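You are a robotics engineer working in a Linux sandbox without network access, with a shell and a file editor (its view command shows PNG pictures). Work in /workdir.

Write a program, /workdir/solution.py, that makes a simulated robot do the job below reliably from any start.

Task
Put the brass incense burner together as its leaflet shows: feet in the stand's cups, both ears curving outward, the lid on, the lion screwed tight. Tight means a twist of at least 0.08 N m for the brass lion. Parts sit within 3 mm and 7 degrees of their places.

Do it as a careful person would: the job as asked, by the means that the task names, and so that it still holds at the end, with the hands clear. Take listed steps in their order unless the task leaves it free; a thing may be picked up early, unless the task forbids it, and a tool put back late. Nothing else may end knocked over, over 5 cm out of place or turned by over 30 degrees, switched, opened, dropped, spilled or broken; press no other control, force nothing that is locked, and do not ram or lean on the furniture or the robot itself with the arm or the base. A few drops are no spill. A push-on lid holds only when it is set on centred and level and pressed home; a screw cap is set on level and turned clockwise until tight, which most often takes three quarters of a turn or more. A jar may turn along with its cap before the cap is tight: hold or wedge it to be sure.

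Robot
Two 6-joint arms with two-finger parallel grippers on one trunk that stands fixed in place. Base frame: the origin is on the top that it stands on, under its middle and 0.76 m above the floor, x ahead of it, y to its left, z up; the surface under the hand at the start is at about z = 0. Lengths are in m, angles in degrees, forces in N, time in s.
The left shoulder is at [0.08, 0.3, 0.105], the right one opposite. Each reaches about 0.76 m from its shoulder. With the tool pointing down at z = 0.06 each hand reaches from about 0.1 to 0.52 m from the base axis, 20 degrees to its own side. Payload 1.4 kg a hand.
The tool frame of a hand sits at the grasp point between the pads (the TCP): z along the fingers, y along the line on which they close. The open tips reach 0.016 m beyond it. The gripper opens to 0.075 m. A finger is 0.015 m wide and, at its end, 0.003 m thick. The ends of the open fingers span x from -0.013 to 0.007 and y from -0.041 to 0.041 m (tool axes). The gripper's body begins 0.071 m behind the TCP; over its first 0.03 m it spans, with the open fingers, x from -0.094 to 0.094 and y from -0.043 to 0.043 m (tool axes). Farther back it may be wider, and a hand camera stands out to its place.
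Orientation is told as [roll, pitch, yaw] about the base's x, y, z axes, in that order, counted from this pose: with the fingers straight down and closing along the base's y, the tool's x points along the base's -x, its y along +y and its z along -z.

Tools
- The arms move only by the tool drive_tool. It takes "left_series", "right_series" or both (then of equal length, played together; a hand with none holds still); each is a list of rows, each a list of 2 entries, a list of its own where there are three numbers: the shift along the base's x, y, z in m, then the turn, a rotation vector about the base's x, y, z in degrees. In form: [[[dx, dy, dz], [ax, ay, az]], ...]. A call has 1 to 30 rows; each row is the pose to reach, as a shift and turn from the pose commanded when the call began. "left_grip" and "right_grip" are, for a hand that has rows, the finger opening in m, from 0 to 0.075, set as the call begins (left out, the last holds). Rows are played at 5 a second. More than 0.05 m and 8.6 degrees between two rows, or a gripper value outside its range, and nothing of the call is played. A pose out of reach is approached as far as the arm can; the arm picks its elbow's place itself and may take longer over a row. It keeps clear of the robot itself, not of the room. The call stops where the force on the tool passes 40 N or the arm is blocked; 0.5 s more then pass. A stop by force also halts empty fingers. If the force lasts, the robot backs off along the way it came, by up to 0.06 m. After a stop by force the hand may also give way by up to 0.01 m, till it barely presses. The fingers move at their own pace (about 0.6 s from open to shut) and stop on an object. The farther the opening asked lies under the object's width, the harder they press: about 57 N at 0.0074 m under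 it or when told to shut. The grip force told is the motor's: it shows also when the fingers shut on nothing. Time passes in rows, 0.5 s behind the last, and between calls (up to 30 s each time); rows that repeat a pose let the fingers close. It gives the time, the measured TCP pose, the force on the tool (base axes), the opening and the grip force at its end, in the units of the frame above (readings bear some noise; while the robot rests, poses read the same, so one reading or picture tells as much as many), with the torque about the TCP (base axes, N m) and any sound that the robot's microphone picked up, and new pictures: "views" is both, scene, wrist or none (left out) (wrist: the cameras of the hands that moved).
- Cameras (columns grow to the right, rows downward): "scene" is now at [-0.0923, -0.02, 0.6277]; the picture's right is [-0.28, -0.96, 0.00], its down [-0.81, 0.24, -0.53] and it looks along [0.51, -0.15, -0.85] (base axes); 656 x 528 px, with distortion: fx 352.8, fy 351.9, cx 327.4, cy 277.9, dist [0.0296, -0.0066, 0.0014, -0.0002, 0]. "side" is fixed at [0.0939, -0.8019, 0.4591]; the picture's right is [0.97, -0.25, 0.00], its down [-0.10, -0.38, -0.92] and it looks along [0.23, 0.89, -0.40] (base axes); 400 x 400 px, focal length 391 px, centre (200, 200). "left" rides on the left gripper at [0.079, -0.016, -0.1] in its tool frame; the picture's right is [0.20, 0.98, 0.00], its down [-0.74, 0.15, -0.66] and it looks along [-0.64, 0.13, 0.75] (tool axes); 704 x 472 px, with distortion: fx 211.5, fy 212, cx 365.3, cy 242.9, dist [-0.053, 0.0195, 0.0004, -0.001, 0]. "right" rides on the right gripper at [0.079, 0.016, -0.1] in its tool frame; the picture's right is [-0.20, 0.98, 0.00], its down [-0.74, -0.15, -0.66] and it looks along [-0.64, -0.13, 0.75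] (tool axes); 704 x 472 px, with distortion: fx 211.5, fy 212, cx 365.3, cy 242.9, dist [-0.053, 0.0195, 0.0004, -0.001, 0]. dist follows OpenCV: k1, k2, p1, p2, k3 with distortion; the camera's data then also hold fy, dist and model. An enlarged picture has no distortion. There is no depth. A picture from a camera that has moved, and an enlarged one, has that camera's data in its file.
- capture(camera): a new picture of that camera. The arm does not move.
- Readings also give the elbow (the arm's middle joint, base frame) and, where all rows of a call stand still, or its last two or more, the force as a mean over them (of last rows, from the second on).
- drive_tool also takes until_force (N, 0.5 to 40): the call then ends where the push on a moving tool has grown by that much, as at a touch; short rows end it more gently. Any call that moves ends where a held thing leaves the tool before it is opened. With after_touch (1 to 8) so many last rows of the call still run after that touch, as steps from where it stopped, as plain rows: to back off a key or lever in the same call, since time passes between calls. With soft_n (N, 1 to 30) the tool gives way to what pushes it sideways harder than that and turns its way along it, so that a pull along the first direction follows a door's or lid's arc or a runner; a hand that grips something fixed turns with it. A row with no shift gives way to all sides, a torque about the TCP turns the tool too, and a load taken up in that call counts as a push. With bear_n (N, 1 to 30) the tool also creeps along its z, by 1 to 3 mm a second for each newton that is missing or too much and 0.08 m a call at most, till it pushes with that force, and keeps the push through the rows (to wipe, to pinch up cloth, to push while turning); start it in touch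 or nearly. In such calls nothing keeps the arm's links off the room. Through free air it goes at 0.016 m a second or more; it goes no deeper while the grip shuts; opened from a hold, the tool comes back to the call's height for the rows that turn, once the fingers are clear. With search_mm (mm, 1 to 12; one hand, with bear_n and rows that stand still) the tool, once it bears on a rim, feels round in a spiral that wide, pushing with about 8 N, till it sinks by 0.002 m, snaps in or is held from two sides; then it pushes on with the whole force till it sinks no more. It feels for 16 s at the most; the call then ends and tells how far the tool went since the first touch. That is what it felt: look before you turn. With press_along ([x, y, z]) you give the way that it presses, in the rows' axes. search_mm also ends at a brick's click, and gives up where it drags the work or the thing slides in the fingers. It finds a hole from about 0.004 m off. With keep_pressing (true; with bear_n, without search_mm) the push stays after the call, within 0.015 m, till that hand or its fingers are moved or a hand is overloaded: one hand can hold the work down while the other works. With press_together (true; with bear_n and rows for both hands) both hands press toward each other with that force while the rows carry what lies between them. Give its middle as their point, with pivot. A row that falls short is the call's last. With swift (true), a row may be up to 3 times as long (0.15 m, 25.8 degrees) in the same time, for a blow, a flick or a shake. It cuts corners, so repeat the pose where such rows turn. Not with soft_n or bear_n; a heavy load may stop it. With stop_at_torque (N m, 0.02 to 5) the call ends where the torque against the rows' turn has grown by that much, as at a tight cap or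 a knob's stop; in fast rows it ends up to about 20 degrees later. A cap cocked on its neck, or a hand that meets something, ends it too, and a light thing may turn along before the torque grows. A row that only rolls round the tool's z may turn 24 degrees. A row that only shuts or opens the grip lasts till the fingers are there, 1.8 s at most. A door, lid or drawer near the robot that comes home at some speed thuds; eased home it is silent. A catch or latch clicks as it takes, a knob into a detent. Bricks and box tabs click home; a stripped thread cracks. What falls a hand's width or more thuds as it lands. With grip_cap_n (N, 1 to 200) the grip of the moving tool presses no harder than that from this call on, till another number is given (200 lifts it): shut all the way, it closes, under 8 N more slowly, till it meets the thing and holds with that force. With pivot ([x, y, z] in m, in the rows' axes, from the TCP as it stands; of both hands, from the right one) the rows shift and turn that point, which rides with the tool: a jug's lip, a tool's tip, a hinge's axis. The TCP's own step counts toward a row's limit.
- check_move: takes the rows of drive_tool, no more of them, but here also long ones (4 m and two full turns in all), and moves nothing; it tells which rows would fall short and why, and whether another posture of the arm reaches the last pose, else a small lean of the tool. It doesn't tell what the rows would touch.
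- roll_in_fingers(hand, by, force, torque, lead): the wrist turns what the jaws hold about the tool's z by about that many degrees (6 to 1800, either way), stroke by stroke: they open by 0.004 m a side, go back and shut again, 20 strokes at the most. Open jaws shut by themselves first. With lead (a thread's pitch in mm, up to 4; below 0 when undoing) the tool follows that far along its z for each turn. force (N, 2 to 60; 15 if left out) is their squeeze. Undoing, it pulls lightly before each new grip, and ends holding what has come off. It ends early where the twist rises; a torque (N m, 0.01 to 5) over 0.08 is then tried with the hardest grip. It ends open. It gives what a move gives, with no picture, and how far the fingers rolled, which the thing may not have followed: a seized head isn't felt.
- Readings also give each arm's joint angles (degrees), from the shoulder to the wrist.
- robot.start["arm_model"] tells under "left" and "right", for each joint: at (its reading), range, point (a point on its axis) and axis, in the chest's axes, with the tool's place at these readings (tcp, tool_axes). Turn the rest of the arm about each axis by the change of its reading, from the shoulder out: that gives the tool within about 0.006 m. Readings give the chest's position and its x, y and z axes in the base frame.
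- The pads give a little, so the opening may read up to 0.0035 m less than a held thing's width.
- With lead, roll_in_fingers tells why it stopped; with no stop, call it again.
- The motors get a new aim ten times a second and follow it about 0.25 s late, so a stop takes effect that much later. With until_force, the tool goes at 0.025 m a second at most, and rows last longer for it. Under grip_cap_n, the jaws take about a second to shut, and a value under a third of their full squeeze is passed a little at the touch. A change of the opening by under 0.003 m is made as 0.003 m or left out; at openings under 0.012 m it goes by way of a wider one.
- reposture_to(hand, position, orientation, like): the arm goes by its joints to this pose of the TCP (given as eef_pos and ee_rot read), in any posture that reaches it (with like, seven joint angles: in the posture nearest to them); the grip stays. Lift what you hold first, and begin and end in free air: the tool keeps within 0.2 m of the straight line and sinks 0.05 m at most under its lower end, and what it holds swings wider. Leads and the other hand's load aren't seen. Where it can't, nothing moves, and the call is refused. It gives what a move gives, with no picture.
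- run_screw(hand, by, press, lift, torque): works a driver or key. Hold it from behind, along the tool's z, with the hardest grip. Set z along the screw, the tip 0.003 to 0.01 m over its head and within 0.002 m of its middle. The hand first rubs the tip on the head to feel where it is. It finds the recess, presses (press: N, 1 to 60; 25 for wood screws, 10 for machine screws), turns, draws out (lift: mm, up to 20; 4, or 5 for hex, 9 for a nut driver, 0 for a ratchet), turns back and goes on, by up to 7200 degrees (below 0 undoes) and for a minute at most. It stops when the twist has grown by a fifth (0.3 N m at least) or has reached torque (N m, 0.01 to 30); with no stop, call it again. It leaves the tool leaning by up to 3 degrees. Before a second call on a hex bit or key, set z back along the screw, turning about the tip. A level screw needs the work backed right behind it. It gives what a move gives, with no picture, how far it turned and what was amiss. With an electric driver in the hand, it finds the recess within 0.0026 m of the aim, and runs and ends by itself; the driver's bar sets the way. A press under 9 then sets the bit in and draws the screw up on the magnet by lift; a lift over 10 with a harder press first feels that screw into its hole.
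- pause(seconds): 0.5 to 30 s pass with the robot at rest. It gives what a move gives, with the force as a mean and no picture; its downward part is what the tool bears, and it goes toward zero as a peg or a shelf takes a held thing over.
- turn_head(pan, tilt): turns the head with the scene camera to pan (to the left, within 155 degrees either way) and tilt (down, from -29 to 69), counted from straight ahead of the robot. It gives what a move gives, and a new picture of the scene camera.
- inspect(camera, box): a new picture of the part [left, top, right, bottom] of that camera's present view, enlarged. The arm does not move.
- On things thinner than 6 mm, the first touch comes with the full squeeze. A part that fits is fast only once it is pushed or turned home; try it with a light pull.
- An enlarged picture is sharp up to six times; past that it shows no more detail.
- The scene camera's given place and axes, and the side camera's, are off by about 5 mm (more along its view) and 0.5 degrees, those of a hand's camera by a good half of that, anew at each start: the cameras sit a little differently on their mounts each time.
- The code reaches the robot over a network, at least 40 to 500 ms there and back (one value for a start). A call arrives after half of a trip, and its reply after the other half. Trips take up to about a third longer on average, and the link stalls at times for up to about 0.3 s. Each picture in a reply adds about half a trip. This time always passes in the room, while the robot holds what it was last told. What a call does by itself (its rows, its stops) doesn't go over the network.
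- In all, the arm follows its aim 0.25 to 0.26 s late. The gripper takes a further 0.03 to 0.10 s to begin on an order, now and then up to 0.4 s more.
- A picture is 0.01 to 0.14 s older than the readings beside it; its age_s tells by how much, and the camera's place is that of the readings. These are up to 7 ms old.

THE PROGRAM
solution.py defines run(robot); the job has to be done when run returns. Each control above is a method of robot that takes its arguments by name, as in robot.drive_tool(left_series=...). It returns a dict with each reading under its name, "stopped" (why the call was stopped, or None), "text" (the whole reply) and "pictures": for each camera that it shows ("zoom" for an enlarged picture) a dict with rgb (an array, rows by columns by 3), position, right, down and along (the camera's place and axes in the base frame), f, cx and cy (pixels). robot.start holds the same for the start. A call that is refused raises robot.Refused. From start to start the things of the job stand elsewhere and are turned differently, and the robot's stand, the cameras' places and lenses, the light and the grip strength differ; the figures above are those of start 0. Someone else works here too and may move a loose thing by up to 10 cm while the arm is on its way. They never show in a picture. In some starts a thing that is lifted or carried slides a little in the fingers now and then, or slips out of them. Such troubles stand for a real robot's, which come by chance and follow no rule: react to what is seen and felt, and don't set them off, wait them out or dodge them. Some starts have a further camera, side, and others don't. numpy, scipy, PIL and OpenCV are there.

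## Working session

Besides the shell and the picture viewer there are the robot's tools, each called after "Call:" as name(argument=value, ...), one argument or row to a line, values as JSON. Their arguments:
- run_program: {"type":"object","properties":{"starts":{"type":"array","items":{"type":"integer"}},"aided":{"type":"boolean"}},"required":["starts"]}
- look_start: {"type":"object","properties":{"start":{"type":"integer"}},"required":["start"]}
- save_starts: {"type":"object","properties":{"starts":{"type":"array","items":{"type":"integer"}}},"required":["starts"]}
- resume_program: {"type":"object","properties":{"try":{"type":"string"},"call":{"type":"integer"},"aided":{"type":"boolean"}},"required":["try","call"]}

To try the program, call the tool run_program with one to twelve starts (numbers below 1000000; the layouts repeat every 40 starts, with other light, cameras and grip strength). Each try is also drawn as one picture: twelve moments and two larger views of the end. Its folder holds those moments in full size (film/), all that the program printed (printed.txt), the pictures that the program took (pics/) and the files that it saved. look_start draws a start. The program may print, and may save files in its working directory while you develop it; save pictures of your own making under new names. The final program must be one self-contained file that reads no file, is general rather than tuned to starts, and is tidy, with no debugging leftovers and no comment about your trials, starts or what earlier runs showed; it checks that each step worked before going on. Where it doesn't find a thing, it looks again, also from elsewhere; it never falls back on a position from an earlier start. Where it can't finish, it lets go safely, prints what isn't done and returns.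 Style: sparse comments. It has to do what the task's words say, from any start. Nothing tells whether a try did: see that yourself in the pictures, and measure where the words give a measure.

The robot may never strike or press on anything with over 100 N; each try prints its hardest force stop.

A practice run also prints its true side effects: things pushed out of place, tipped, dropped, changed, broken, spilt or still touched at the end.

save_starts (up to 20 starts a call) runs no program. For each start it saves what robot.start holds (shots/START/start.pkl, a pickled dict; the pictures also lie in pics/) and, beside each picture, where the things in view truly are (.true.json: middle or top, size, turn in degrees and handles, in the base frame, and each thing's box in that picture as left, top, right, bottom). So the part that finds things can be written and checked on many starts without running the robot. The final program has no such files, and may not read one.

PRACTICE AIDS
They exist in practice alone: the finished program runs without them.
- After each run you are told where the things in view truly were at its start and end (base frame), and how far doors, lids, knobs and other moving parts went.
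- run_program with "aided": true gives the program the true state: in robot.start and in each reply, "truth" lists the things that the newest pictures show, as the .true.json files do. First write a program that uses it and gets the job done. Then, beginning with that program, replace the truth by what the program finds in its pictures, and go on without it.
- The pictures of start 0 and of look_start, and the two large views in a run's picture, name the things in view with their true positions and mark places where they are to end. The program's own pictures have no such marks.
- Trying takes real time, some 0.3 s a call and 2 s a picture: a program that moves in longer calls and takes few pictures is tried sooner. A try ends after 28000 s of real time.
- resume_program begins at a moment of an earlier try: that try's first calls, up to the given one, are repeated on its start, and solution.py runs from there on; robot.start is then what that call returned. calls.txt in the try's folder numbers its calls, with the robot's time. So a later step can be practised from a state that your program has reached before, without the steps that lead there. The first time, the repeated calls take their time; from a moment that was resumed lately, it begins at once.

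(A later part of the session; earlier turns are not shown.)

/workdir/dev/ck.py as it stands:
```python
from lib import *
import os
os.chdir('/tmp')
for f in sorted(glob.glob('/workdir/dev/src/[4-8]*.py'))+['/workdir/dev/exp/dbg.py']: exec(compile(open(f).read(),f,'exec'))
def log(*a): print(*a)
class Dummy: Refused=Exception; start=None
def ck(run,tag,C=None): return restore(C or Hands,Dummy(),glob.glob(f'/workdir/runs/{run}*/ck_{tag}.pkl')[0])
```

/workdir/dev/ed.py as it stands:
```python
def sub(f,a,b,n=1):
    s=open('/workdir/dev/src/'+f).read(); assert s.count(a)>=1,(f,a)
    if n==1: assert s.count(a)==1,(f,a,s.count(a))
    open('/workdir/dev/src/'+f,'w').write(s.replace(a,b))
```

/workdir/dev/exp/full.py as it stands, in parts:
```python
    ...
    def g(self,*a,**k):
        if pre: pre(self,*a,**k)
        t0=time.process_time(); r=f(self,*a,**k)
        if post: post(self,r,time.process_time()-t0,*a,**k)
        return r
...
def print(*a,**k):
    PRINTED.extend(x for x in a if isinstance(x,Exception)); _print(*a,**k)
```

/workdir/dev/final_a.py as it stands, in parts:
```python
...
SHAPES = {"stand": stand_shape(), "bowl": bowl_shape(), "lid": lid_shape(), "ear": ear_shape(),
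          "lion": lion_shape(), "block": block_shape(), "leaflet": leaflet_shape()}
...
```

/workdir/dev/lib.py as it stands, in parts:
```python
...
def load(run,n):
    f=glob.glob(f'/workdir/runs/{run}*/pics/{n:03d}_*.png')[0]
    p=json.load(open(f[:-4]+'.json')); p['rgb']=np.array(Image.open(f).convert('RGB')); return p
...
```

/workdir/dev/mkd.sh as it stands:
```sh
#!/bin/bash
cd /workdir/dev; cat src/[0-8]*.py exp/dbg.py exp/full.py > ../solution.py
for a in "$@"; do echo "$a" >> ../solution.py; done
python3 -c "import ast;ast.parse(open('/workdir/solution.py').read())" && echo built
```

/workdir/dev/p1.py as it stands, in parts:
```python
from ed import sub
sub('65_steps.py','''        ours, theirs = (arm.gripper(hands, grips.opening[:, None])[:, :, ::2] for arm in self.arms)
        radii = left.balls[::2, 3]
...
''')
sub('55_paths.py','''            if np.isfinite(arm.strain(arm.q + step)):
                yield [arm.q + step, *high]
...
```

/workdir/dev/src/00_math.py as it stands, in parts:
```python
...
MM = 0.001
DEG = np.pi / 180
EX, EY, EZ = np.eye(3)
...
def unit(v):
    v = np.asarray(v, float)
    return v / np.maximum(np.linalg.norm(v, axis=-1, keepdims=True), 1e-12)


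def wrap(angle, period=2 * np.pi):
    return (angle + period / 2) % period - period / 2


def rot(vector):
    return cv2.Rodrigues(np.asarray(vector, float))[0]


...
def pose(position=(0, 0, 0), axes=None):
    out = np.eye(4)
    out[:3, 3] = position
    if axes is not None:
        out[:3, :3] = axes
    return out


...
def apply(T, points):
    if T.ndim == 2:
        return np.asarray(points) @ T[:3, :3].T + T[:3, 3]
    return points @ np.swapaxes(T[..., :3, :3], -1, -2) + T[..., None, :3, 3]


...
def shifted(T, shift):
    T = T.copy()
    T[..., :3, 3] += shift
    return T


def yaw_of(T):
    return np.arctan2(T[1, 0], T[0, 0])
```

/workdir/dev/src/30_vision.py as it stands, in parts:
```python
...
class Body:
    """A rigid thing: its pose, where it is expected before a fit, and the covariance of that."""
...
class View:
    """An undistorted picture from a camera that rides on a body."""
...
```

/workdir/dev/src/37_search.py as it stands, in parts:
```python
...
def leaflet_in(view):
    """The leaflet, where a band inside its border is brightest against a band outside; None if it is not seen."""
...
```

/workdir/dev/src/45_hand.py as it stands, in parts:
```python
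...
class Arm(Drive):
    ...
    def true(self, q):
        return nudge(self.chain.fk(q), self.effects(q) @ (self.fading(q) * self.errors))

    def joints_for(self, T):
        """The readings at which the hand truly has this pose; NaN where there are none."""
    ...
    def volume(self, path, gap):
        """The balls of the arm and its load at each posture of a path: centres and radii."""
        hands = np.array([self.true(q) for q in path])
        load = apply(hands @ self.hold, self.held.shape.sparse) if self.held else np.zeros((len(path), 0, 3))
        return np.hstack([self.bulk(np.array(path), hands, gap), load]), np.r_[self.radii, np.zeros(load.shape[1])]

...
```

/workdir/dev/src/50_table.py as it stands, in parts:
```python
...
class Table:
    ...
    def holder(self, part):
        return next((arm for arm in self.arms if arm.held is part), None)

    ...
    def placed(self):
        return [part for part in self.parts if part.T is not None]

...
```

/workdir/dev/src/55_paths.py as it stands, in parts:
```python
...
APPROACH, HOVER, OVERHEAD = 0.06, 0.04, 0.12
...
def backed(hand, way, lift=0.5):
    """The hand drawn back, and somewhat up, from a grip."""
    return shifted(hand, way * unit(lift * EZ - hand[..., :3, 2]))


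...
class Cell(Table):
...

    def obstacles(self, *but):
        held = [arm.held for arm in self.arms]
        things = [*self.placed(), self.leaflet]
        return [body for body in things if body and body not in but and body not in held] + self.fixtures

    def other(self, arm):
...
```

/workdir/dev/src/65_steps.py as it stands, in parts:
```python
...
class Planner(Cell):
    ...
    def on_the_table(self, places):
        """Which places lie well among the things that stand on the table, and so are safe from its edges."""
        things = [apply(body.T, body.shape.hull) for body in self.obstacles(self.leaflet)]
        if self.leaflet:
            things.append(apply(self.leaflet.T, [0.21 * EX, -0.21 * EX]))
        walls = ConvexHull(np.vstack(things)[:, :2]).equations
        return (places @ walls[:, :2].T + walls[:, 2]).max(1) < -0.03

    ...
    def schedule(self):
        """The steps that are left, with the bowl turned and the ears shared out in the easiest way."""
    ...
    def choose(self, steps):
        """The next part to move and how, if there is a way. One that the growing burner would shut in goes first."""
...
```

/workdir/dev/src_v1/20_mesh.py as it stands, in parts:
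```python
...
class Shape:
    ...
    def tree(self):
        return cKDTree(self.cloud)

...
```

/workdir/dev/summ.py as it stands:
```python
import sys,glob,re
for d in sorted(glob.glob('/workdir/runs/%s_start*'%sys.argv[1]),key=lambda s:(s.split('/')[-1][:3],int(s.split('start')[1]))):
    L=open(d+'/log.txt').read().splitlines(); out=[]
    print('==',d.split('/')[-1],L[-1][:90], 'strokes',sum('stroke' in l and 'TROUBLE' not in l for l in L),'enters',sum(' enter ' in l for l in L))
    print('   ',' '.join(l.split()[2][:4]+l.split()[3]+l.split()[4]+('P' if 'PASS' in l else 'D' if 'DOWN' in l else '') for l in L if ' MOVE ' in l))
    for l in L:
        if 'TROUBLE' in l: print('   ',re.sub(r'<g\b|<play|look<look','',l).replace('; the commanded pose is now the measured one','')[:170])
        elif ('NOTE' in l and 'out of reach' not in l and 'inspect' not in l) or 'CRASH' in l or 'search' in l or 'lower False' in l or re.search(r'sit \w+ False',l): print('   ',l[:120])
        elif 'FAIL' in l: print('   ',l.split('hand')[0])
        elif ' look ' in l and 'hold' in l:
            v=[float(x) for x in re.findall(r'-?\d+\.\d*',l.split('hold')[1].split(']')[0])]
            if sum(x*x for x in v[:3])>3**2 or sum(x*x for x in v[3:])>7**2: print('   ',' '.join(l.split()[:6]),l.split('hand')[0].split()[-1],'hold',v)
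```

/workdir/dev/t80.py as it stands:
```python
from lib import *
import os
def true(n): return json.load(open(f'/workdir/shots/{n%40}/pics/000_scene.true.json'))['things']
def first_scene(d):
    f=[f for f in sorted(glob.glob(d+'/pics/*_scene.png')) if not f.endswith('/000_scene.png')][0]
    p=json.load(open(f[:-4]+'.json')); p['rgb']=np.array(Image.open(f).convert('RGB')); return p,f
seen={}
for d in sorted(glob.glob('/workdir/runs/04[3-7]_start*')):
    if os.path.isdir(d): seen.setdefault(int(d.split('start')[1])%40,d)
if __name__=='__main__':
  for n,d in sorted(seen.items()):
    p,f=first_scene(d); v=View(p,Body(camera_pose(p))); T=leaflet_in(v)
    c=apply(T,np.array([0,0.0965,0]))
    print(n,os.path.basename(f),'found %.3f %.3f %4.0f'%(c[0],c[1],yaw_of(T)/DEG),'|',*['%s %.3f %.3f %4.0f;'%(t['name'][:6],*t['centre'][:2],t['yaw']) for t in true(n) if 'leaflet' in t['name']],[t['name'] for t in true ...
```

```bash
cd /workdir/dev; export OMP_NUM_THREADS=1 OPENBLAS_NUM_THREADS=1; head -c 300 ../solution.py; echo; tail -3 ../solution.py; python3 summ.py 050
```

```text
"""Assembles the brass incense burner: bowl on the stand, ears in their sockets, lid on, lion screwed tight.

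Meshes of the parts are fitted to the pictures, which also correct the arms' readings. Each move is planned
from what is seen, steered by sight and checked afterwards.
"""
import collections
def print(*a,**k):
    PRINTED.extend(x for x in a if isinstance(x,Exception)); _print(*a,**k)
ATTEMPTS=12
== 050_start70 1952 END calls 864 cpu 234 [] strokes 23 enters 14
    bowl0.4r bowl0.8r ear0.0r ear0.1r ear9.6rP ear4.9lP ear0.3r lid0.4l lion3.9r
     101 TROUBLE the bowl is not where it was expected @ <approach<pick<advance
     101  look 6 r FAIL x2 bowl:0.07/0.09 
    272 look 16 r ok x2 ear:0.60/0.74 hold [0.1, -3.1, -0.5, 2.3, 0.3, -1.2]
    310 look 17 r ok x2 ear:0.72/0.76 hold [-11.7, -4.9, 5.9, 0.9, -5.1, -5.1]
== 050_start71 1357 END calls 561 cpu 214 [] strokes 15 enters 1
    ear12.7lD bowl0.5r ear10.2lP ear6.0rP ear0.4l ear0.0r lid0.1l lion4.5l
     124 TROUBLE stopped in row 11 (left hand): the held thing left the tool @ play<follow<slide<pick
    341 look 21 r ok x1 ear:0.41/0.76 hold [3.3, -1.4, -4.8, 2.1, -0.2, 1.1]
     777   lower False [-1.3 -1.1  1.9  0.6 -1.2 -0.4]
== 050_start72 1312 END calls 724 cpu 203 [] strokes 15 enters 1
    bowl0.3r ear14.2lD lion10.0rD ear0.2r lid5.9lD ear6.1lP ear6.7lP ear7.8lP ear9.7lP ear12.9lD ear6.1rP ear0.2l lid0.1l lion3.2r
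     461 TROUBLE the ear is not where it was expected @ <approach<pick<advance
     461  look 36 l FAIL x2 ear:0.41/0.83 
     488 TROUBLE the ear is not where it was expected @ <approach<pick<advance
     488  look 37 l FAIL x2 ear:0.40/0.83 
     531 TROUBLE the ear is not where it was expected @ <approach<pick<advance
     531  look 40 l FAIL x2 ear:0.37/0.77 
     557 TROUBLE the ear is not where it was expected @ <approach<pick<advance
     557  look 41 l FAIL x2 ear:0.37/0.80 
== 050_start73 1692 END calls 789 cpu 209 [] strokes 23 enters 14
    bowl0.2r ear0.6l ear0.0r lid0.0r lion1.5r
== 050_start74 1406 END calls 631 cpu 153 [] strokes 16 enters 2
    bowl0.6r ear6.4rD ear0.1l ear0.1r ear1.1r lid0.1l lid0.2l lion4.0l
    260 look 17 r ok x1 ear:0.63/0.88 hold [-1.2, -1.1, 3.1, 1.1, -2.8, -0.4]
    444 look 30 r ok x29 ear:0.84/0.87 hold [6.8, 0.2, 12.9, -0.1, -1.8, 1.0]
     465 TROUBLE stopped in row 8 (right hand): the held thing left the tool @ play<follow<carry<draw_out
    638 look 42 l ok x1 lid:0.09/0.72 hold [1.2, -2.4, 1.8, -2.3, -0.2, 1.2]
     678 TROUBLE stopped in row 4 (left hand): the held thing left the tool @ play<follow<settle<align
== 050_start75 1679 END calls 856 cpu 224 [] strokes 22 enters 14
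    lion7.8lD bowl0.0l ear0.0r ear9.9rP ear5.0lP ear0.4r lid0.4l lion1.6r
    370 look 28 r ok x1 ear:0.64/0.67 hold [-0.3, -0.9, -3.3, 2.9, 2.8, 0.6]
== 050_start76 1414 END calls 740 cpu 507 [] strokes 15 enters 1
    bowl0.6r bowl9.0rD lion6.4rD lion6.4rD lion6.4rD lion6.4rD bowl0.2l ear0.1r ear0.0r ear9.8rP ear4.6lP ear0.1r lid0.0r lion1.0l
     102 TROUBLE stopped in row 12 (right hand): the held thing left the tool @ play<follow<slide<pick
    155 look 9 r ok x29 bowl:0.63/0.60 hold [34.3, -0.7, 23.4, 1.3, 24.8, -1.7]
     244 TROUBLE the block has been moved @ glance<glance<approach<pick<advance
     288 TROUBLE the block has been moved @ glance<glance<approach<pick<advance
     331 TROUBLE the block has been moved @ glance<glance<approach<pick<advance
     527 TROUBLE stopped in row 5 (right hand): the held thing left the tool @ play<follow<carry<draw_out
    678 look 41 r ok x1 ear:0.61/0.76 hold [-1.0, -1.3, 2.6, 0.8, -2.4, -0.8]
     777   lower False [-0.3  1.9 16.   0.1 -0.4  0.4]
     855 TROUBLE stopped in row 30 (right hand): the held thing left the tool @ play<follow<travel
== 050_start77 1142 END calls 592 cpu 174 [] strokes 17 enters 4
    lion9.5lD bowl0.1l ear0.2l ear0.1r lid0.0l lion4.1l
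    534 look 46 l ok x1 lion:0.67/0.61 hold [-3.4, -0.1, 1.7, -3.8, -1.5, -2.1]
== 050_start78 1165 END calls 515 cpu 171 [] strokes 14 enters 1
    bowl0.1r ear9.8lP ear1.7r ear0.1r lid0.0r lion3.5r
    382 look 26 r ok x1 ear:0.81/0.84 hold [-2.4, -0.5, -2.1, 0.2, -0.4, -0.1]
     659 TROUBLE there is no clear way for the right arm @ travel<park<survey<work
== 050_start79 1401 END calls 643 cpu 184 [] strokes 15 enters 1
    bowl0.6l ear0.0r ear9.4rP ear4.6lP ear0.1r lid0.3r lid0.0l lion2.0l lion6.4lD lion8.0rD lion1.4r
    568 look 43 r ok x1 lid:0.26/0.53 hold [3.9, 0.7, 0.3, -0.6, -1.7, 0.7]
     572 TROUBLE stopped in row 5 (right hand): the held thing left the tool @ play<follow<slide<align
     689 TROUBLE a pose is out of reach @ settle<align<seat
     741 TROUBLE stopped in row 9 (left hand): the held thing left the tool @ play<follow<travel
== 050_start114 1796 END calls 755 cpu 202 [] strokes 21 enters 13
    bowl0.6r ear6.3rD ear0.1l ear0.1r lid0.1l lion4.0l
== 050_start119 1382 END calls 636 cpu 154 [] strokes 15 enters 1
    bowl0.6l ear0.1r ear9.3rP ear4.6lP ear0.1r lid0.2r lion1.3l lion6.6lD lion0.6r
    256 look 15 r ok x1 ear:0.64/0.84 hold [0.8, -0.1, -3.7, 0.5, 3.4, 0.1]
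     286   lower False [-0.2  1.6 16.2  0.1 -0.2  0.3]
    618 look 46 r ok x1 lid:0.53/0.59 hold [4.0, -0.3, 1.7, 0.4, 1.6, -0.3]
    630 look 47 r ok x1 lid:0.53/0.65 hold [4.6, 0.2, 2.5, -0.2, 0.6, 0.1]
     725 TROUBLE a pose is out of reach @ slide<align<seat
```

```bash
cd /workdir/dev; export OMP_NUM_THREADS=1 OPENBLAS_NUM_THREADS=1; sed -n '/^ 4[3-9][0-9] /p;/^ 5[0-9][0-9] /p' ../runs/050_start72/log.txt | cut -c1-190 | head -40; echo; sed -n '/^ 1[0-9][0-9] /p;/^ 2[0-9][0-9] /p;/^ 3[0-4][0-9] /p' ../runs/050_start76/log.txt | cut -c1-230 | head -60; cat mont.py; python3 mont.py 050_start72 36 40
```

```text
 432  look 35 l ok x1 lid:0.73/0.81 hand [ 0.6  1.3 -1.1  0.4 -0.2 -0. ] subj [  1.9  -0.1 -32.9   0.2] hold [ 0.  -0.   0.2  0.1  0.2  0.1] 0.2s
 450 overview 0.5s stand [253.7  70.7  17.3] d[  0.  -0. -10.] bowl [253.8  71.1  79.4] d[  0.   0. -10.] lid [140.5 -90.3  24.8] d[  0.   0. -10.] block [503.3 -73.4  13.9] d[  0.  -0. -10.
 450 checkpoint 06 call 240
 450 MOVE ear 6.1 l w11 z25 t-8>-45 PASS@[30  0 28] 1s
 457   glance l staW0.66 staS0.66 lidS0.87 bloW0.61 bloS0.64 earW0.49 earS0.83 lioS0.74 0.5s
 461 TROUBLE the ear is not where it was expected @ look<look<approach<pick<advance
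 461  look 36 l FAIL x2 ear:0.41/0.83 hand [0. 0. 0. 0. 0. 0.] subj [0. 0. 0. 0.] 0.3s
 461 withdraw
 477 overview 0.4s stand [253.7  70.7  17.3] d[  0.  -0. -10.] bowl [253.8  71.1  79.4] d[  0.   0. -10.] lid [140.5 -90.3  24.8] d[  0.   0. -10.] block [503.3 -73.4  13.9] d[  0.   0. -10.
 477 checkpoint 07 call 256
 477 MOVE ear 6.7 l w11 z25 t-8>-45 PASS@[30  0 28] 1s
 483   glance l staW0.66 staS0.65 lidS0.87 bloW0.64 bloS0.65 earW0.49 earS0.82 lioS0.74 0.5s
 488 TROUBLE the ear is not where it was expected @ look<look<approach<pick<advance
 488  look 37 l FAIL x2 ear:0.40/0.83 hand [0. 0. 0. 0. 0. 0.] subj [0. 0. 0. 0.] 0.4s
 488 withdraw
 503 overview 0.5s stand [253.7  70.7  17.3] d[  0.  -0. -10.] bowl [253.8  71.1  79.3] d[  0.   0. -10.] lid [140.5 -90.3  24.9] d[  0.   0. -10.] block [503.3 -73.4  13.9] d[  0.  -0. -10.
 503 calibrate left
 510  look 38 l ok x1 stand:0.73/0.70 bowl:0.67/0.59 ear:0.71/-1.00 lid:0.74/0.85 hand [ 3.5 10.6 -5.8  4.1  0.8 -1. ] subj [ 0.2  0.2 -0.1 -0. ] 1.0s
 514  look 39 l ok x1 stand:0.67/0.69 bowl:0.67/0.67 ear:0.71/0.78 lid:0.68/0.86 hand [-0.1 -2.7  2.1 -0.6 -0.1  0.1] subj [0. 0. 0. 0.] 1.0s
 520 checkpoint 08 call 280
 520 MOVE ear 7.8 l w11 z25 t-8>-45 PASS@[30  0 28] 1s
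 526   glance l staW0.64 staS0.66 lidS0.87 bloW0.39 bloS0.65 earW0.48 earS0.82 lioS0.74 0.5s
 531 TROUBLE the ear is not where it was expected @ look<look<approach<pick<advance
 531  look 40 l FAIL x2 ear:0.37/0.77 hand [0. 0. 0. 0. 0. 0.] subj [0. 0. 0. 0.] 0.3s
 531 withdraw
 546 overview 0.5s stand [253.7  70.7  17.3] d[  0.  -0. -10.] bowl [253.8  71.1  79.4] d[  0.   0. -10.] lid [140.5 -90.3  24.9] d[  0.   0. -10.] block [503.3 -73.4  13.9] d[  0.  -0. -10.
 546 checkpoint 09 call 296
 546 MOVE ear 9.7 l w11 z25 t-8>-45 PASS@[30  0 28] 1s
 553   glance l staW0.65 staS0.66 lidS0.88 bloW0.35 bloS0.66 earW0.48 earS0.82 lioS0.73 0.3s
 557 TROUBLE the ear is not where it was expected @ look<look<approach<pick<advance
 557  look 41 l FAIL x2 ear:0.37/0.80 hand [0. 0. 0. 0. 0. 0.] subj [0. 0. 0. 0.] 0.3s
 557 withdraw
 573 overview 0.5s stand [253.7  70.7  17.3] d[  0.  -0. -10.] bowl [253.8  71.1  79.4] d[  0.   0. -10.] lid [140.5 -90.3  24.9] d[  0.   0. -10.] block [503.3 -73.4  13.9] d[  0.   0. -10.
 573 calibrate left
 579  look 42 l ok x1 stand:0.70/0.71 bowl:0.65/0.60 ear:0.80/-1.00 lid:0.74/0.86 hand [ 4.3 10.9 -5.9  4.   0.9 -0.8] subj [ 0.2  0.1 -0.1 -0.2] 0.9s
 583  look 43 l ok x1 stand:0.68/0.69 bowl:0.67/0.67 ear:0.72/0.77 lid:0.68/0.87 hand [-0.7 -3.7  2.2 -0.5 -0.1 -0.4] subj [ 0.  0. -0.  0.] 0.9s
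 590 checkpoint 10 call 320
 590 MOVE ear 12.9 l w11 z10 t25>25 DOWN [ 24. -22.] 3s
 598   glance l staW0.65 staS0.65 lidS0.87 bloW0.66 bloS0.64 earW0.60 earS0.83 lioS0.73 0.5s

 102 TROUBLE stopped in row 12 (right hand): the held thing left the tool; the commanded pose is now the measured one @ play<play<follow<slide<pick
 102 withdraw
 106 lose right
 112 overview 9.5s stand [325.7  36.9  17.2] d[ -0.  -0. -10.] bowl [ 334.6 -218.2   49.3] d[ 6. -7. -2.] lid [251.3 162.2  25. ] d[  0.   0. -10.] block [465.9 -57.3  13.9] d[ -0.  -0. -10.] ear [505.4 -61.9  52. ] d[  0.  -0. -1
 112 checkpoint 02 call 49
 112 stand_up right
 132   glance r staS0.76 bowW0.61 bowS0.70 lidS0.86 bloS0.59 earS0.88 earS0.78 lioS0.76 0.6s
 136  look 7 r ok x1 bowl:0.56/0.55 hand [-2.   0.   0.1 -0.6 -0.2  0.1] subj [ 0.5 -0.1 -0.8  0.2] 0.2s
 136   glance r staW0.84 staS0.75 bowW0.57 bowS0.70 lidS0.85 bloW0.20 bloS0.56 earS0.87 earS0.79 lioW0.71 lioS0.76 0.6s
 140  look 8 r ok x1 bowl:0.51/0.56 hand [-0.2  1.  -0.  -0.1  0.   0.1] subj [ 0.1 -0.1 -0.2 -0.1] 0.2s
 147    shut right 57.0 16.5
 147   grasp bowl gap 57.0 of 58.0
 155    shut right 56.8 34.0
 155 find_load right
 155  look 9 r ok x29 bowl:0.63/0.60 hand [ 0.5  0.7  2.5  0.9  0.2 -0.2] subj [-7.3  9.9 -1.   6. ] hold [34.3 -0.7 23.4  1.3 24.8 -1.7] 2.0s
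 155 checkpoint 03 call 70
 155 MOVE bowl 9.0 r w58 z98 t-53>-28 DOWN [ 31. -16.] 2s
 155 put_down right
 155   glance r staW0.79 staS0.79 lidW0.73 lidS0.83 bloW0.22 bloS0.67 earW0.69 earS0.89 earW0.86 earS0.83 lioW0.56 lioS0.76 0.7s
 194    carried gap 56.8
 194  look 10 r ok x1 bowl:0.63/0.61 hand [-0.4 -0.6 -0.3 -0.   0.1  0. ] subj [-30.9  -5.5   2.3  24.3] hold [-0.2  0.1 -0.1 -0.  -0.1 -0. ] 0.2s
 198  look 11 r ok x1 bowl:0.63/0.63 hand [ 0.4  0.8 -0.   0.1  0.   0.1] subj [  0.7   2.  -27.2  -0. ] hold [-0.2 -0.  -0.1  0.  -0.1  0. ] 0.2s
 213 overview 0.5s stand [325.7  36.9  17.2] d[ -0.  -0. -10.] bowl [ 309.1 -159.4   52.1] d[ -0.  -0. -10.] lid [251.3 162.2  25. ] d[  0.  -0. -10.] block [465.8 -57.1  13.9] d[ -0.  -0. -10.] ear [505.3 -61.9  52.1] d[  0.  -0.
 213 checkpoint 04 call 88
 213 MOVE lion 6.4 r w23 z4 t3>4 DOWN [ 15. -11.] 14s
 241   glance r staW0.76 staS0.74 bowW0.67 bowS0.70 lidW0.75 lidS0.84 lioW0.67 lioS0.73 0.6s
 244  look 12 r ok x1 lion:0.66/0.72 hand [-0.5  1.8  0.8  0.5  0.1 -0.1] subj [ 0.1 -0.1 -0.   0.2] 0.2s
 244 TROUBLE the block has been moved @ glance<glance<approach<pick<advance
 244   glance r staW0.73 bowW0.61 bowS0.65 lidS0.84 bloW0.19 0.3s
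 244 withdraw
 257 overview 0.6s stand [325.7  36.9  17.2] d[ -0.  -0. -10.] bowl [ 309.1 -159.5   52.1] d[ -0.  -0. -10.] lid [251.3 162.2  25. ] d[  0.  -0. -10.] block [465.8 -57.1  13.9] d[ -0.  -0. -10.] ear [505.2 -61.9  52.2] d[  0.  -0.
 257 checkpoint 05 call 105
 257 MOVE lion 6.4 r w23 z4 t3>4 DOWN [ 15. -11.] 13s
 285   glance r staW0.76 staS0.75 bowW0.66 bowS0.70 lidW0.77 lidS0.85 lioW0.66 lioS0.73 0.4s
 288  look 13 r ok x1 lion:0.66/0.73 hand [-0.7  0.8 -0.1  0.2  0.1  0. ] subj [ 0.1 -0.1  0.1  0.2] 0.2s
 288 TROUBLE the block has been moved @ glance<glance<approach<pick<advance
 288   glance r staW0.73 bowW0.62 bowS0.65 lidS0.84 bloW0.20 0.4s
 288 withdraw
 301 overview 0.5s stand [325.7  36.9  17.2] d[ -0.   0. -10.] bowl [ 309.1 -159.4   52.1] d[ -0.  -0. -10.] lid [251.3 162.2  25. ] d[  0.  -0. -10.] block [465.8 -57.   13.9] d[ -0.  -0. -10.] ear [505.2 -61.9  52.2] d[  0.  -0.
 301 checkpoint 06 call 122
 301 MOVE lion 6.4 r w23 z4 t4>4 DOWN [ 15. -11.] 14s
 328   glance r staW0.74 staS0.77 bowW0.65 bowS0.69 lidW0.76 lidS0.85 lioW0.69 lioS0.73 0.7s
 331  look 14 r ok x1 lion:0.65/0.74 hand [-0.1  0.6 -0.   0.1  0.  -0. ] subj [ 0.1 -0.1  0.1  0.3] 0.2s
 331 TROUBLE the block has been moved @ glance<glance<approach<pick<advance
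 331   glance r staW0.73 bowW0.60 bowS0.66 lidS0.85 bloW0.20 0.4s
 331 withdraw
 344 overview 0.4s stand [325.7  36.9  17.2] d[ -0.   0. -10.] bowl [ 309.1 -159.4   52.1] d[ -0.  -0. -10.] lid [251.3 162.2  25. ] d[  0.  -0. -10.] block [465.8 -57.1  13.9] d[ -0.  -0. -10.] ear [505.2 -61.9  52.2] d[  0.  -0.
 344 checkpoint 07 call 139
 344 MOVE lion 6.4 r w23 z4 t3>4 DOWN [ 15. -11.] 12s
import sys
from PIL import Image
d=sys.argv[1]; ns=[int(a) for a in sys.argv[2:]]
ims=[Image.open(f'/workdir/runs/{d}/L{n:03d}.jpg') for n in ns]
W=800; ims=[i.resize((W,int(i.height*W/i.width))) for i in ims]
H=max(i.height for i in ims); M=Image.new('RGB',(2*W,H*((len(ims)+1)//2)))
for k,i in enumerate(ims): M.paste(i,(k%2*W,k//2*H))
M.save('/tmp/m.png')
```

View /tmp/m.png

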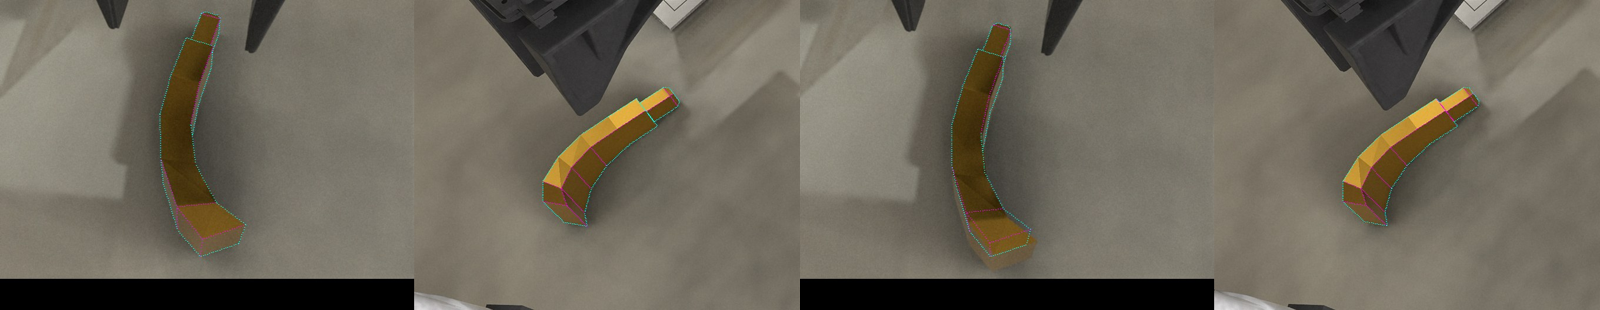

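```bash
cd /workdir/dev; export OMP_NUM_THREADS=1 OPENBLAS_NUM_THREADS=1; cat > t85.py <<'E'
from ck import *
def board(t):
    R=rot(EZ*t['yaw']*DEG); o=np.array([*t['centre'][:2],0])-R@[0,0.0965,0]
    u,v=np.meshgrid(np.linspace(-.21,.21,43),np.linspace(0,1,31))
    P=np.c_[u.ravel(),v.ravel()*0.136,v.ravel()*0.265]
    props=np.array([(x,y,z) for x in(-.13,.13) for y in np.linspace(0,.193,20) for z in np.linspace(0,.2,21) if z<y*1.95 and z<(0.193-y)*2.2+1e-6])
    return np.vstack([P,props])@R.T+o
for run in sys.argv[1:]:
  for d in sorted(glob.glob(f'/workdir/runs/{run}*')):
    run=os.path.basename(d); n=int(run.split('start')[1])%40
    T=[t for t in json.load(open(f'/workdir/shots/{n}/pics/000_scene.true.json'))['things'] if 'leaflet' in t['name']]
    c=ck(run+'/../'+run,'02',Job); tree=cKDTree(np.vstack([board(t) for t in T])); f=open(d+'/joints.pkl','rb'); res=[]
    for a in c.arms: a.held=None
    while True:
        try: r=pickle.load(f)
        except EOFError: break
        a=c.arms[r['side']=='right']; C,R=a.volume([r['q']],0.05); g=tree.query(C[0])[0]-R
        res.append((g.min(),r['t'],r['side'],C[0][g.argmin()],R[g.argmin()]))
    res.sort(key=first); x=res[0]
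    print(run,'leaflet',c.leaflet and 'seen','min %.0f mm t=%.0f %s at %s r=%.0f'%(x[0]/MM,x[1],x[2],(x[3]/MM).round(),x[4]/MM))
E
python3 t85.py 050_ 045_ 044_ 2>&1 | tail -40
```

```text
050_start114 leaflet None min 7 mm t=422 right at [445. -59. 288.] r=46
050_start119 leaflet seen min 58 mm t=473 left at [407. 204. 228.] r=19
050_start70 leaflet seen min 47 mm t=590 left at [316. 306. 206.] r=19
050_start71 leaflet seen min 25 mm t=579 left at [324. 294. 123.] r=2
050_start72 leaflet seen min 3 mm t=390 left at [389. 239. 114.] r=19
050_start73 leaflet seen min 67 mm t=196 left at [447.  70.  81.] r=2
050_start74 leaflet None min 6 mm t=503 right at [446. -58. 286.] r=46
050_start75 leaflet seen min 3 mm t=120 left at [319. 286.  97.] r=19
050_start76 leaflet seen min 60 mm t=721 left at [403. 203. 222.] r=19
050_start77 leaflet seen min 14 mm t=529 left at [318. 272. 157.] r=46
050_start78 leaflet seen min 60 mm t=359 right at [527. -70.  76.] r=2
050_start79 leaflet seen min 54 mm t=168 left at [336. 203. 131.] r=24
045_start101 leaflet seen min 60 mm t=363 left at [496. 179. 352.] r=46
045_start102 leaflet seen min -1 mm t=105 right at [481.  28.  18.] r=2
045_start103 leaflet seen min 10 mm t=588 left at [339. 325. 254.] r=46
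045_start104 leaflet seen min 53 mm t=497 right at [303. 205.  37.] r=2
045_start105 leaflet seen min 65 mm t=172 right at [561. -37.  84.] r=2
045_start106 leaflet seen min 12 mm t=101 right at [389. 168.   9.] r=2
045_start107 leaflet seen min 52 mm t=979 left at [368. 214. 186.] r=24
045_start108 leaflet seen min -8 mm t=662 left at [402. 284. 244.] r=46
045_start109 leaflet seen min 10 mm t=570 left at [365. 333. 233.] r=19
045_start120 leaflet seen min 9 mm t=650 right at [ 497. -118.   11.] r=2
045_start121 leaflet seen min 63 mm t=214 right at [561. -28.  88.] r=2
045_start122 leaflet seen min 52 mm t=382 left at [410.  15.  34.] r=2
044_start100 leaflet seen min 13 mm t=501 left at [314. 245. 194.] r=46
044_start89 leaflet seen min 25 mm t=446 left at [458. -16. 107.] r=19
044_start90 leaflet seen min 58 mm t=547 left at [405. 205. 227.] r=19
044_start91 leaflet seen min 18 mm t=98 right at [ 486. -167.   10.] r=2
044_start92 leaflet seen min 75 mm t=440 right at [241. 232.  37.] r=2
044_start93 leaflet seen min 73 mm t=594 left at [337. 254. 231.] r=19
044_start94 leaflet seen min 30 mm t=358 left at [351. 375. 253.] r=19
044_start95 leaflet seen min 5 mm t=384 right at [439.  89. 152.] r=2
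044_start96 leaflet seen min 55 mm t=426 right at [298. 210.  36.] r=2
044_start97 leaflet seen min 60 mm t=397 left at [410. 206. 225.] r=19
044_start98 leaflet seen min 42 mm t=230 left at [330. 243. 243.] r=24
044_start99 leaflet seen min 61 mm t=248 left at [314. 308. 240.] r=19
```

```bash
cd /workdir/dev; export OMP_NUM_THREADS=1 OPENBLAS_NUM_THREADS=1; cat > t86.py <<'E'
from t80 import *
rows=[]
for d in sorted(glob.glob('/workdir/runs/04[345]_start*')+glob.glob('/workdir/runs/050_start*')):
    n=int(d.split('start')[1])
    if n%40==34 or not os.path.isdir(d): continue
    k=pickle.load(open(d+'/ck_01.pkl','rb')); tr=true(n); t=[t for t in tr if t['name']=='burner leaflet'][0]
    s=[t for t in tr if t['name']=='burner stand'][0]; shift=k['parts'][0][0][:2,3]-s['centre'][:2]
    p,f=first_scene(d); v=View(p,Body(k['head'])); L=leaflet_in(v)
    R=rot(EZ*t['yaw']*DEG); o=np.array([*(t['centre'][:2]+shift),0])-R@[0,0.0965,0]
    e=(L.T[:3,3]-o)@R; dy=wrap(yaw_of(L.T)-t['yaw']*DEG,2*np.pi)/DEG
    rows.append([n,e[0]/MM,e[1]/MM,dy,*(shift/MM)])
rows=np.array(rows); print(rows.round(0)[np.argsort(rows[:,2])][[0,1,2,3,-8,-7,-6,-5,-4,-3,-2,-1]]); print(rows.mean(0),rows.std(0))
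E
python3 t86.py
```

```text
[[ 78.  17.   2.   3.  -3.   1.]
 [ 97.   3.   5.   1.  -0.   6.]
 [ 79.   1.   8.   1.  -3.   5.]
 [ 82.   1.   9.   0.   2.  10.]
 [119.   4.  15.  -1.   3.  -4.]
 [101.   1.  16.  -0.   2.   0.]
 [121.   1.  16.  -1.  -6.   4.]
 [ 94.   5.  16.  -0.  -0.  -8.]
 [ 92.  -0.  16.  -1.  -7.   2.]
 [105.   2.  16.  -1.   4.   6.]
 [100.   3.  17.  -1.  -1.   1.]
 [ 73.   2.  17.   0.   4.  -6.]]
[90.85  2.26 12.84 -0.25  0.83  0.54] [15.4   2.55  2.83  0.75  5.12  4.4 ]
```

```bash
cd /workdir/dev; export OMP_NUM_THREADS=1 OPENBLAS_NUM_THREADS=1; sed -n '/^ 6[2-9][0-9] /p' ../runs/050_start78/log.txt | cut -c1-170 | head -30; cat jl.py; python3 jl.py 050_start78 645 690 | cut -c1-200
```

```text
 630  look 44 r ok x1 lid:0.67/0.62 stand:-1.00/0.60 bowl:0.68/0.61 ear:0.76/0.78 ear:0.49/-1.00 lion:0.63/0.52 hand [ 0.2  0.4 -0.2 -0.1 -0.1  0.1] subj [ 0.2 -0.   0.3 
 638  look 45 r ok x1 lid:0.66/0.68 stand:-1.00/0.57 bowl:0.65/0.61 ear:0.77/0.77 ear:0.48/-1.00 lion:0.63/0.52 hand [ 0.   0.2  0.1 -0.  -0.1  0. ] subj [ 0.1  0.1 -0.1 
 638   align [ 0.3  0.3  0.3  0.6  0.1 -0.1]
 650  look 46 r ok x1 lid:0.68/0.71 stand:-1.00/0.56 bowl:0.69/0.57 ear:0.74/0.79 ear:0.43/-1.00 lion:0.63/0.54 hand [ 0.3  0.1  0.  -0.1 -0.1 -0. ] subj [ 0.1  0.1  0.2 
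 650   lower True [ 0.1 -0.1  0.8  0.3 -0.5  1.6]
 659  look 47 r ok x1 lion:0.60/0.66 stand:-1.00/0.57 bowl:0.70/0.59 ear:0.88/0.79 ear:0.67/0.81 lid:0.61/0.77 hand [ 1.  -0.1 -0.5 -0.3  0.1 -0.1] subj [-0.8  0.2 -0.6  
 659 TROUBLE there is no clear way for the right arm @ travel<g<park<survey<work
 659 withdraw
 694 overview 0.5s stand [294.2   1.2  17.2] d[ -0.  -0. -10.] bowl [294.1   1.8  78.5] d[  0.  -0. -10.] lid [294.3   2.4 148.4] d[  0.   0. -10.] block [466.4 -47.6  13
 694 checkpoint 07 call 314
 694 enter right t37 -20..124
import sys,pickle,numpy as np
np.set_printoptions(precision=1,suppress=True,linewidth=220)
f=open('/workdir/runs/%s/joints.pkl'%sys.argv[1],'rb'); a,b=float(sys.argv[2]),float(sys.argv[3]); D=np.pi/180
while True:
    try: d=pickle.load(f)
    except EOFError: break
    if a<=d['t']<=b: print('%6.1f'%d['t'],d['side'][0],'q',d['q']/D,'aim-q',(d['aims'][-1]-d['q'])/D,'drive',(d['aims'][max(-2,-len(d['aims']))]-d['q'])/D,'p',d['T'][:3,3]*1000,'F',d['F'][:3])
 645.8 r q [ 76.7  -7.8 151.9 -63.7 147.7  -4.3] aim-q [-0.  -0.3 -0.1 -1.1 -0.2  0.2] drive [ 0.1  0.6  0.6 -2.  -0.9 -0.3] p [276.7  -0.1 187.1] F [-0.2  0.2 -2. ]
 647.8 r q [ 76.8  -7.6 152.3 -64.9 147.8  -4.3] aim-q [-0.1 -0.  -0.2 -0.7 -0.3  0.3] drive [ 0.4  0.9  0.5 -1.5 -1.   0.7] p [276.6  -0.9 187. ] F [-0.4  0.5 -0.2]
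 650.1 r q [ 76.8  -6.9 152.4 -66.8 148.   -4.7] aim-q [-0.1 -0.3 -0.1  0.5 -0.5  0.6] drive [ 0.2  0.5  0.6 -0.3 -1.2  1.1] p [276.9  -0.5 187.2] F [-1.   1.2  0.5]
 653.0 r q [ 76.8  -6.9 152.4 -66.9 148.   -4.7] aim-q [-0.1 -0.  -0.1 -0.4 -0.   0. ] drive [-0.1 -0.  -0.1 -0.4 -0.   0. ] p [276.8  -0.6 187.1] F [-0.7 -0.6 -0.4]
 654.5 r q [ 76.8  -6.8 152.4 -66.9 148.1  -4.8] aim-q [-0.1 -0.  -0.  -0.4 -0.1  0.1] drive [-0.1 -0.  -0.  -0.4 -0.1  0.1] p [276.9  -0.7 187.2] F [ 0.5  0.  -1.2]
 658.6 r q [ 90.1 -10.3 158.6 -75.8 160.9 -10.8] aim-q [-0.2  0.1 -0.1  0.6 -0.   0.3] drive [ 0.3 -0.8  0.6 -0.3  0.7 -0.2] p [219.5 -19.2 182.9] F [0.1 0.2 0.2]
 668.4 l q [-50.1 -29.7 100.2  74.8  89.2   0.2] aim-q [ 0.2  0.2 -0.2  0.3 -0.3  0.1] drive [ 0.2  0.2 -0.2  0.3 -0.3  0.1] p [190.8 452.6 249.9] F [ 0.5 -0.9 -0.2]
 669.7 l q [-50.1 -29.7 100.2  74.8  89.2   0.2] aim-q [ 0.2  0.2 -0.2  0.3 -0.3  0.1] drive [ 0.2  0.2 -0.2  0.3 -0.3  0.1] p [190.8 452.6 249.9] F [-0.3  0.3 -0.4]
 671.4 r q [ 90.  -10.3 158.5 -75.9 161.  -10.9] aim-q [-0.  -0.  -0.  -0.4 -0.1  0.1] drive [-0.  -0.  -0.  -0.4 -0.1  0.1] p [219.8 -19.4 183.1] F [-0.1 -1.   0.7]
 672.7 r q [ 90.  -10.3 158.5 -75.9 161.  -10.9] aim-q [-0.  -0.  -0.  -0.4 -0.1  0.1] drive [-0.  -0.  -0.  -0.4 -0.1  0.1] p [219.8 -19.4 183.1] F [ 0.2  0.3 -0.1]
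 676.8 r q [ 96.9 -20.7 153.3 -68.7 167.7 -19.8] aim-q [-0.2  0.1 -0.4  0.6 -0.3  0.7] drive [ 0.3 -0.8 -1.1  1.4  0.4  0.2] p [194.1 -30.8 234.7] F [ 0.9 -1.6  0.3]
```

```bash
cd /workdir/dev; export OMP_NUM_THREADS=1 OPENBLAS_NUM_THREADS=1; cat > /tmp/e2.py <<'E'
from ed import sub
sub('55_paths.py','''    def obstacles(self, *but):
        held = [arm.held for arm in self.arms]
        things = [*self.placed(), self.leaflet]
        return [body for body in things if body and body not in but and body not in held] + self.fixtures
''','''    def standing(self, *but):
        return [part for part in self.placed() if part not in but and not self.holder(part)] + self.fixtures

    def unseen_leaflet(self):
        """A leaflet that is not made out may lean over the table from just beyond the farthest part."""
        points = np.vstack([0.45 * EX, *(apply(part.T, part.shape.hull) for part in self.placed())]) * [1, 1, 0]
        far = points[np.linalg.norm(points, axis=1).argmax()]
        axes = rot(EZ * np.arctan2(-far[0], far[1])) @ rot(EX * 47 * DEG)
        return Body(pose(far + 0.04 * unit(far), axes), SHAPES["leaflet"])

    def obstacles(self, *but):
        return [*self.standing(*but), self.leaflet or self.unseen_leaflet()]
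''')
sub('65_steps.py','''for body in self.obstacles(self.leaflet)]''','''for body in self.standing()]''')
E
PYTHONPATH=. python3 /tmp/e2.py; cat > t87.py <<'E'
from ck import *
exec(open('/workdir/dev/t85.py').read().split('for run in')[0].split('import *')[1])
def tl(H): return '%.0f'%(np.sign(-H[2,0]+1e-9)*np.arccos(np.clip(-H[2,2],-1,1))/DEG)
T=[t for t in json.load(open('/workdir/shots/34/pics/000_scene.true.json'))['things'] if 'leaflet' in t['name']]; tree=cKDTree(np.vstack([board(t) for t in T]))
for tag in ('01','02','03','04','05'):
    c=ck('050_start114',tag,Job); p,m=c.choose(c.schedule()); a=m.arm; H=p.T@m.grip.hand
    C,R=a.volume([a.joints_for(x) for x in (H,backed(H,APPROACH),shifted(H,HOVER*EZ))],0.05)
    print(tag,p.kind,'%.1f'%m.cost,a.side,tl(H),'seat' if m.seat is not None else 'other','clear',((tree.query(C)[0]-R).min(1)/MM).round())
E
python3 t87.py; grep MOVE ../runs/050_start114/log.txt
```

```text
01 bowl 0.6 right 28 seat clear [118. 141. 129.]
02 ear 2.6 right 74 other clear [100. 127.  94.]
03 ear 0.1 left -8 seat clear [201. 181. 190.]
04 ear 8.2 right 74 other clear [ 99. 126.  94.]
05 lid 0.1 left 28 seat clear [216. 227. 215.]
  66 MOVE bowl 0.6 r w58 z98 t28>28 2s
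 190 MOVE ear 6.3 r w30 z57 t50>-16 DOWN [18. 23.] 3s
 299 MOVE ear 0.1 l w30 z58 t-8>60 2s
 398 MOVE ear 0.1 r w30 z57 t26>28 2s
 502 MOVE lid 0.1 l w22 z38 t28>28 1s
 597 MOVE lion 4.0 l w23 z4 t-21>76 1s
```

```bash
cd /workdir/dev; awk 'length>120{print FILENAME": "FNR}' src/*; ./mkd.sh ATTEMPTS=12
```

```text
built
```

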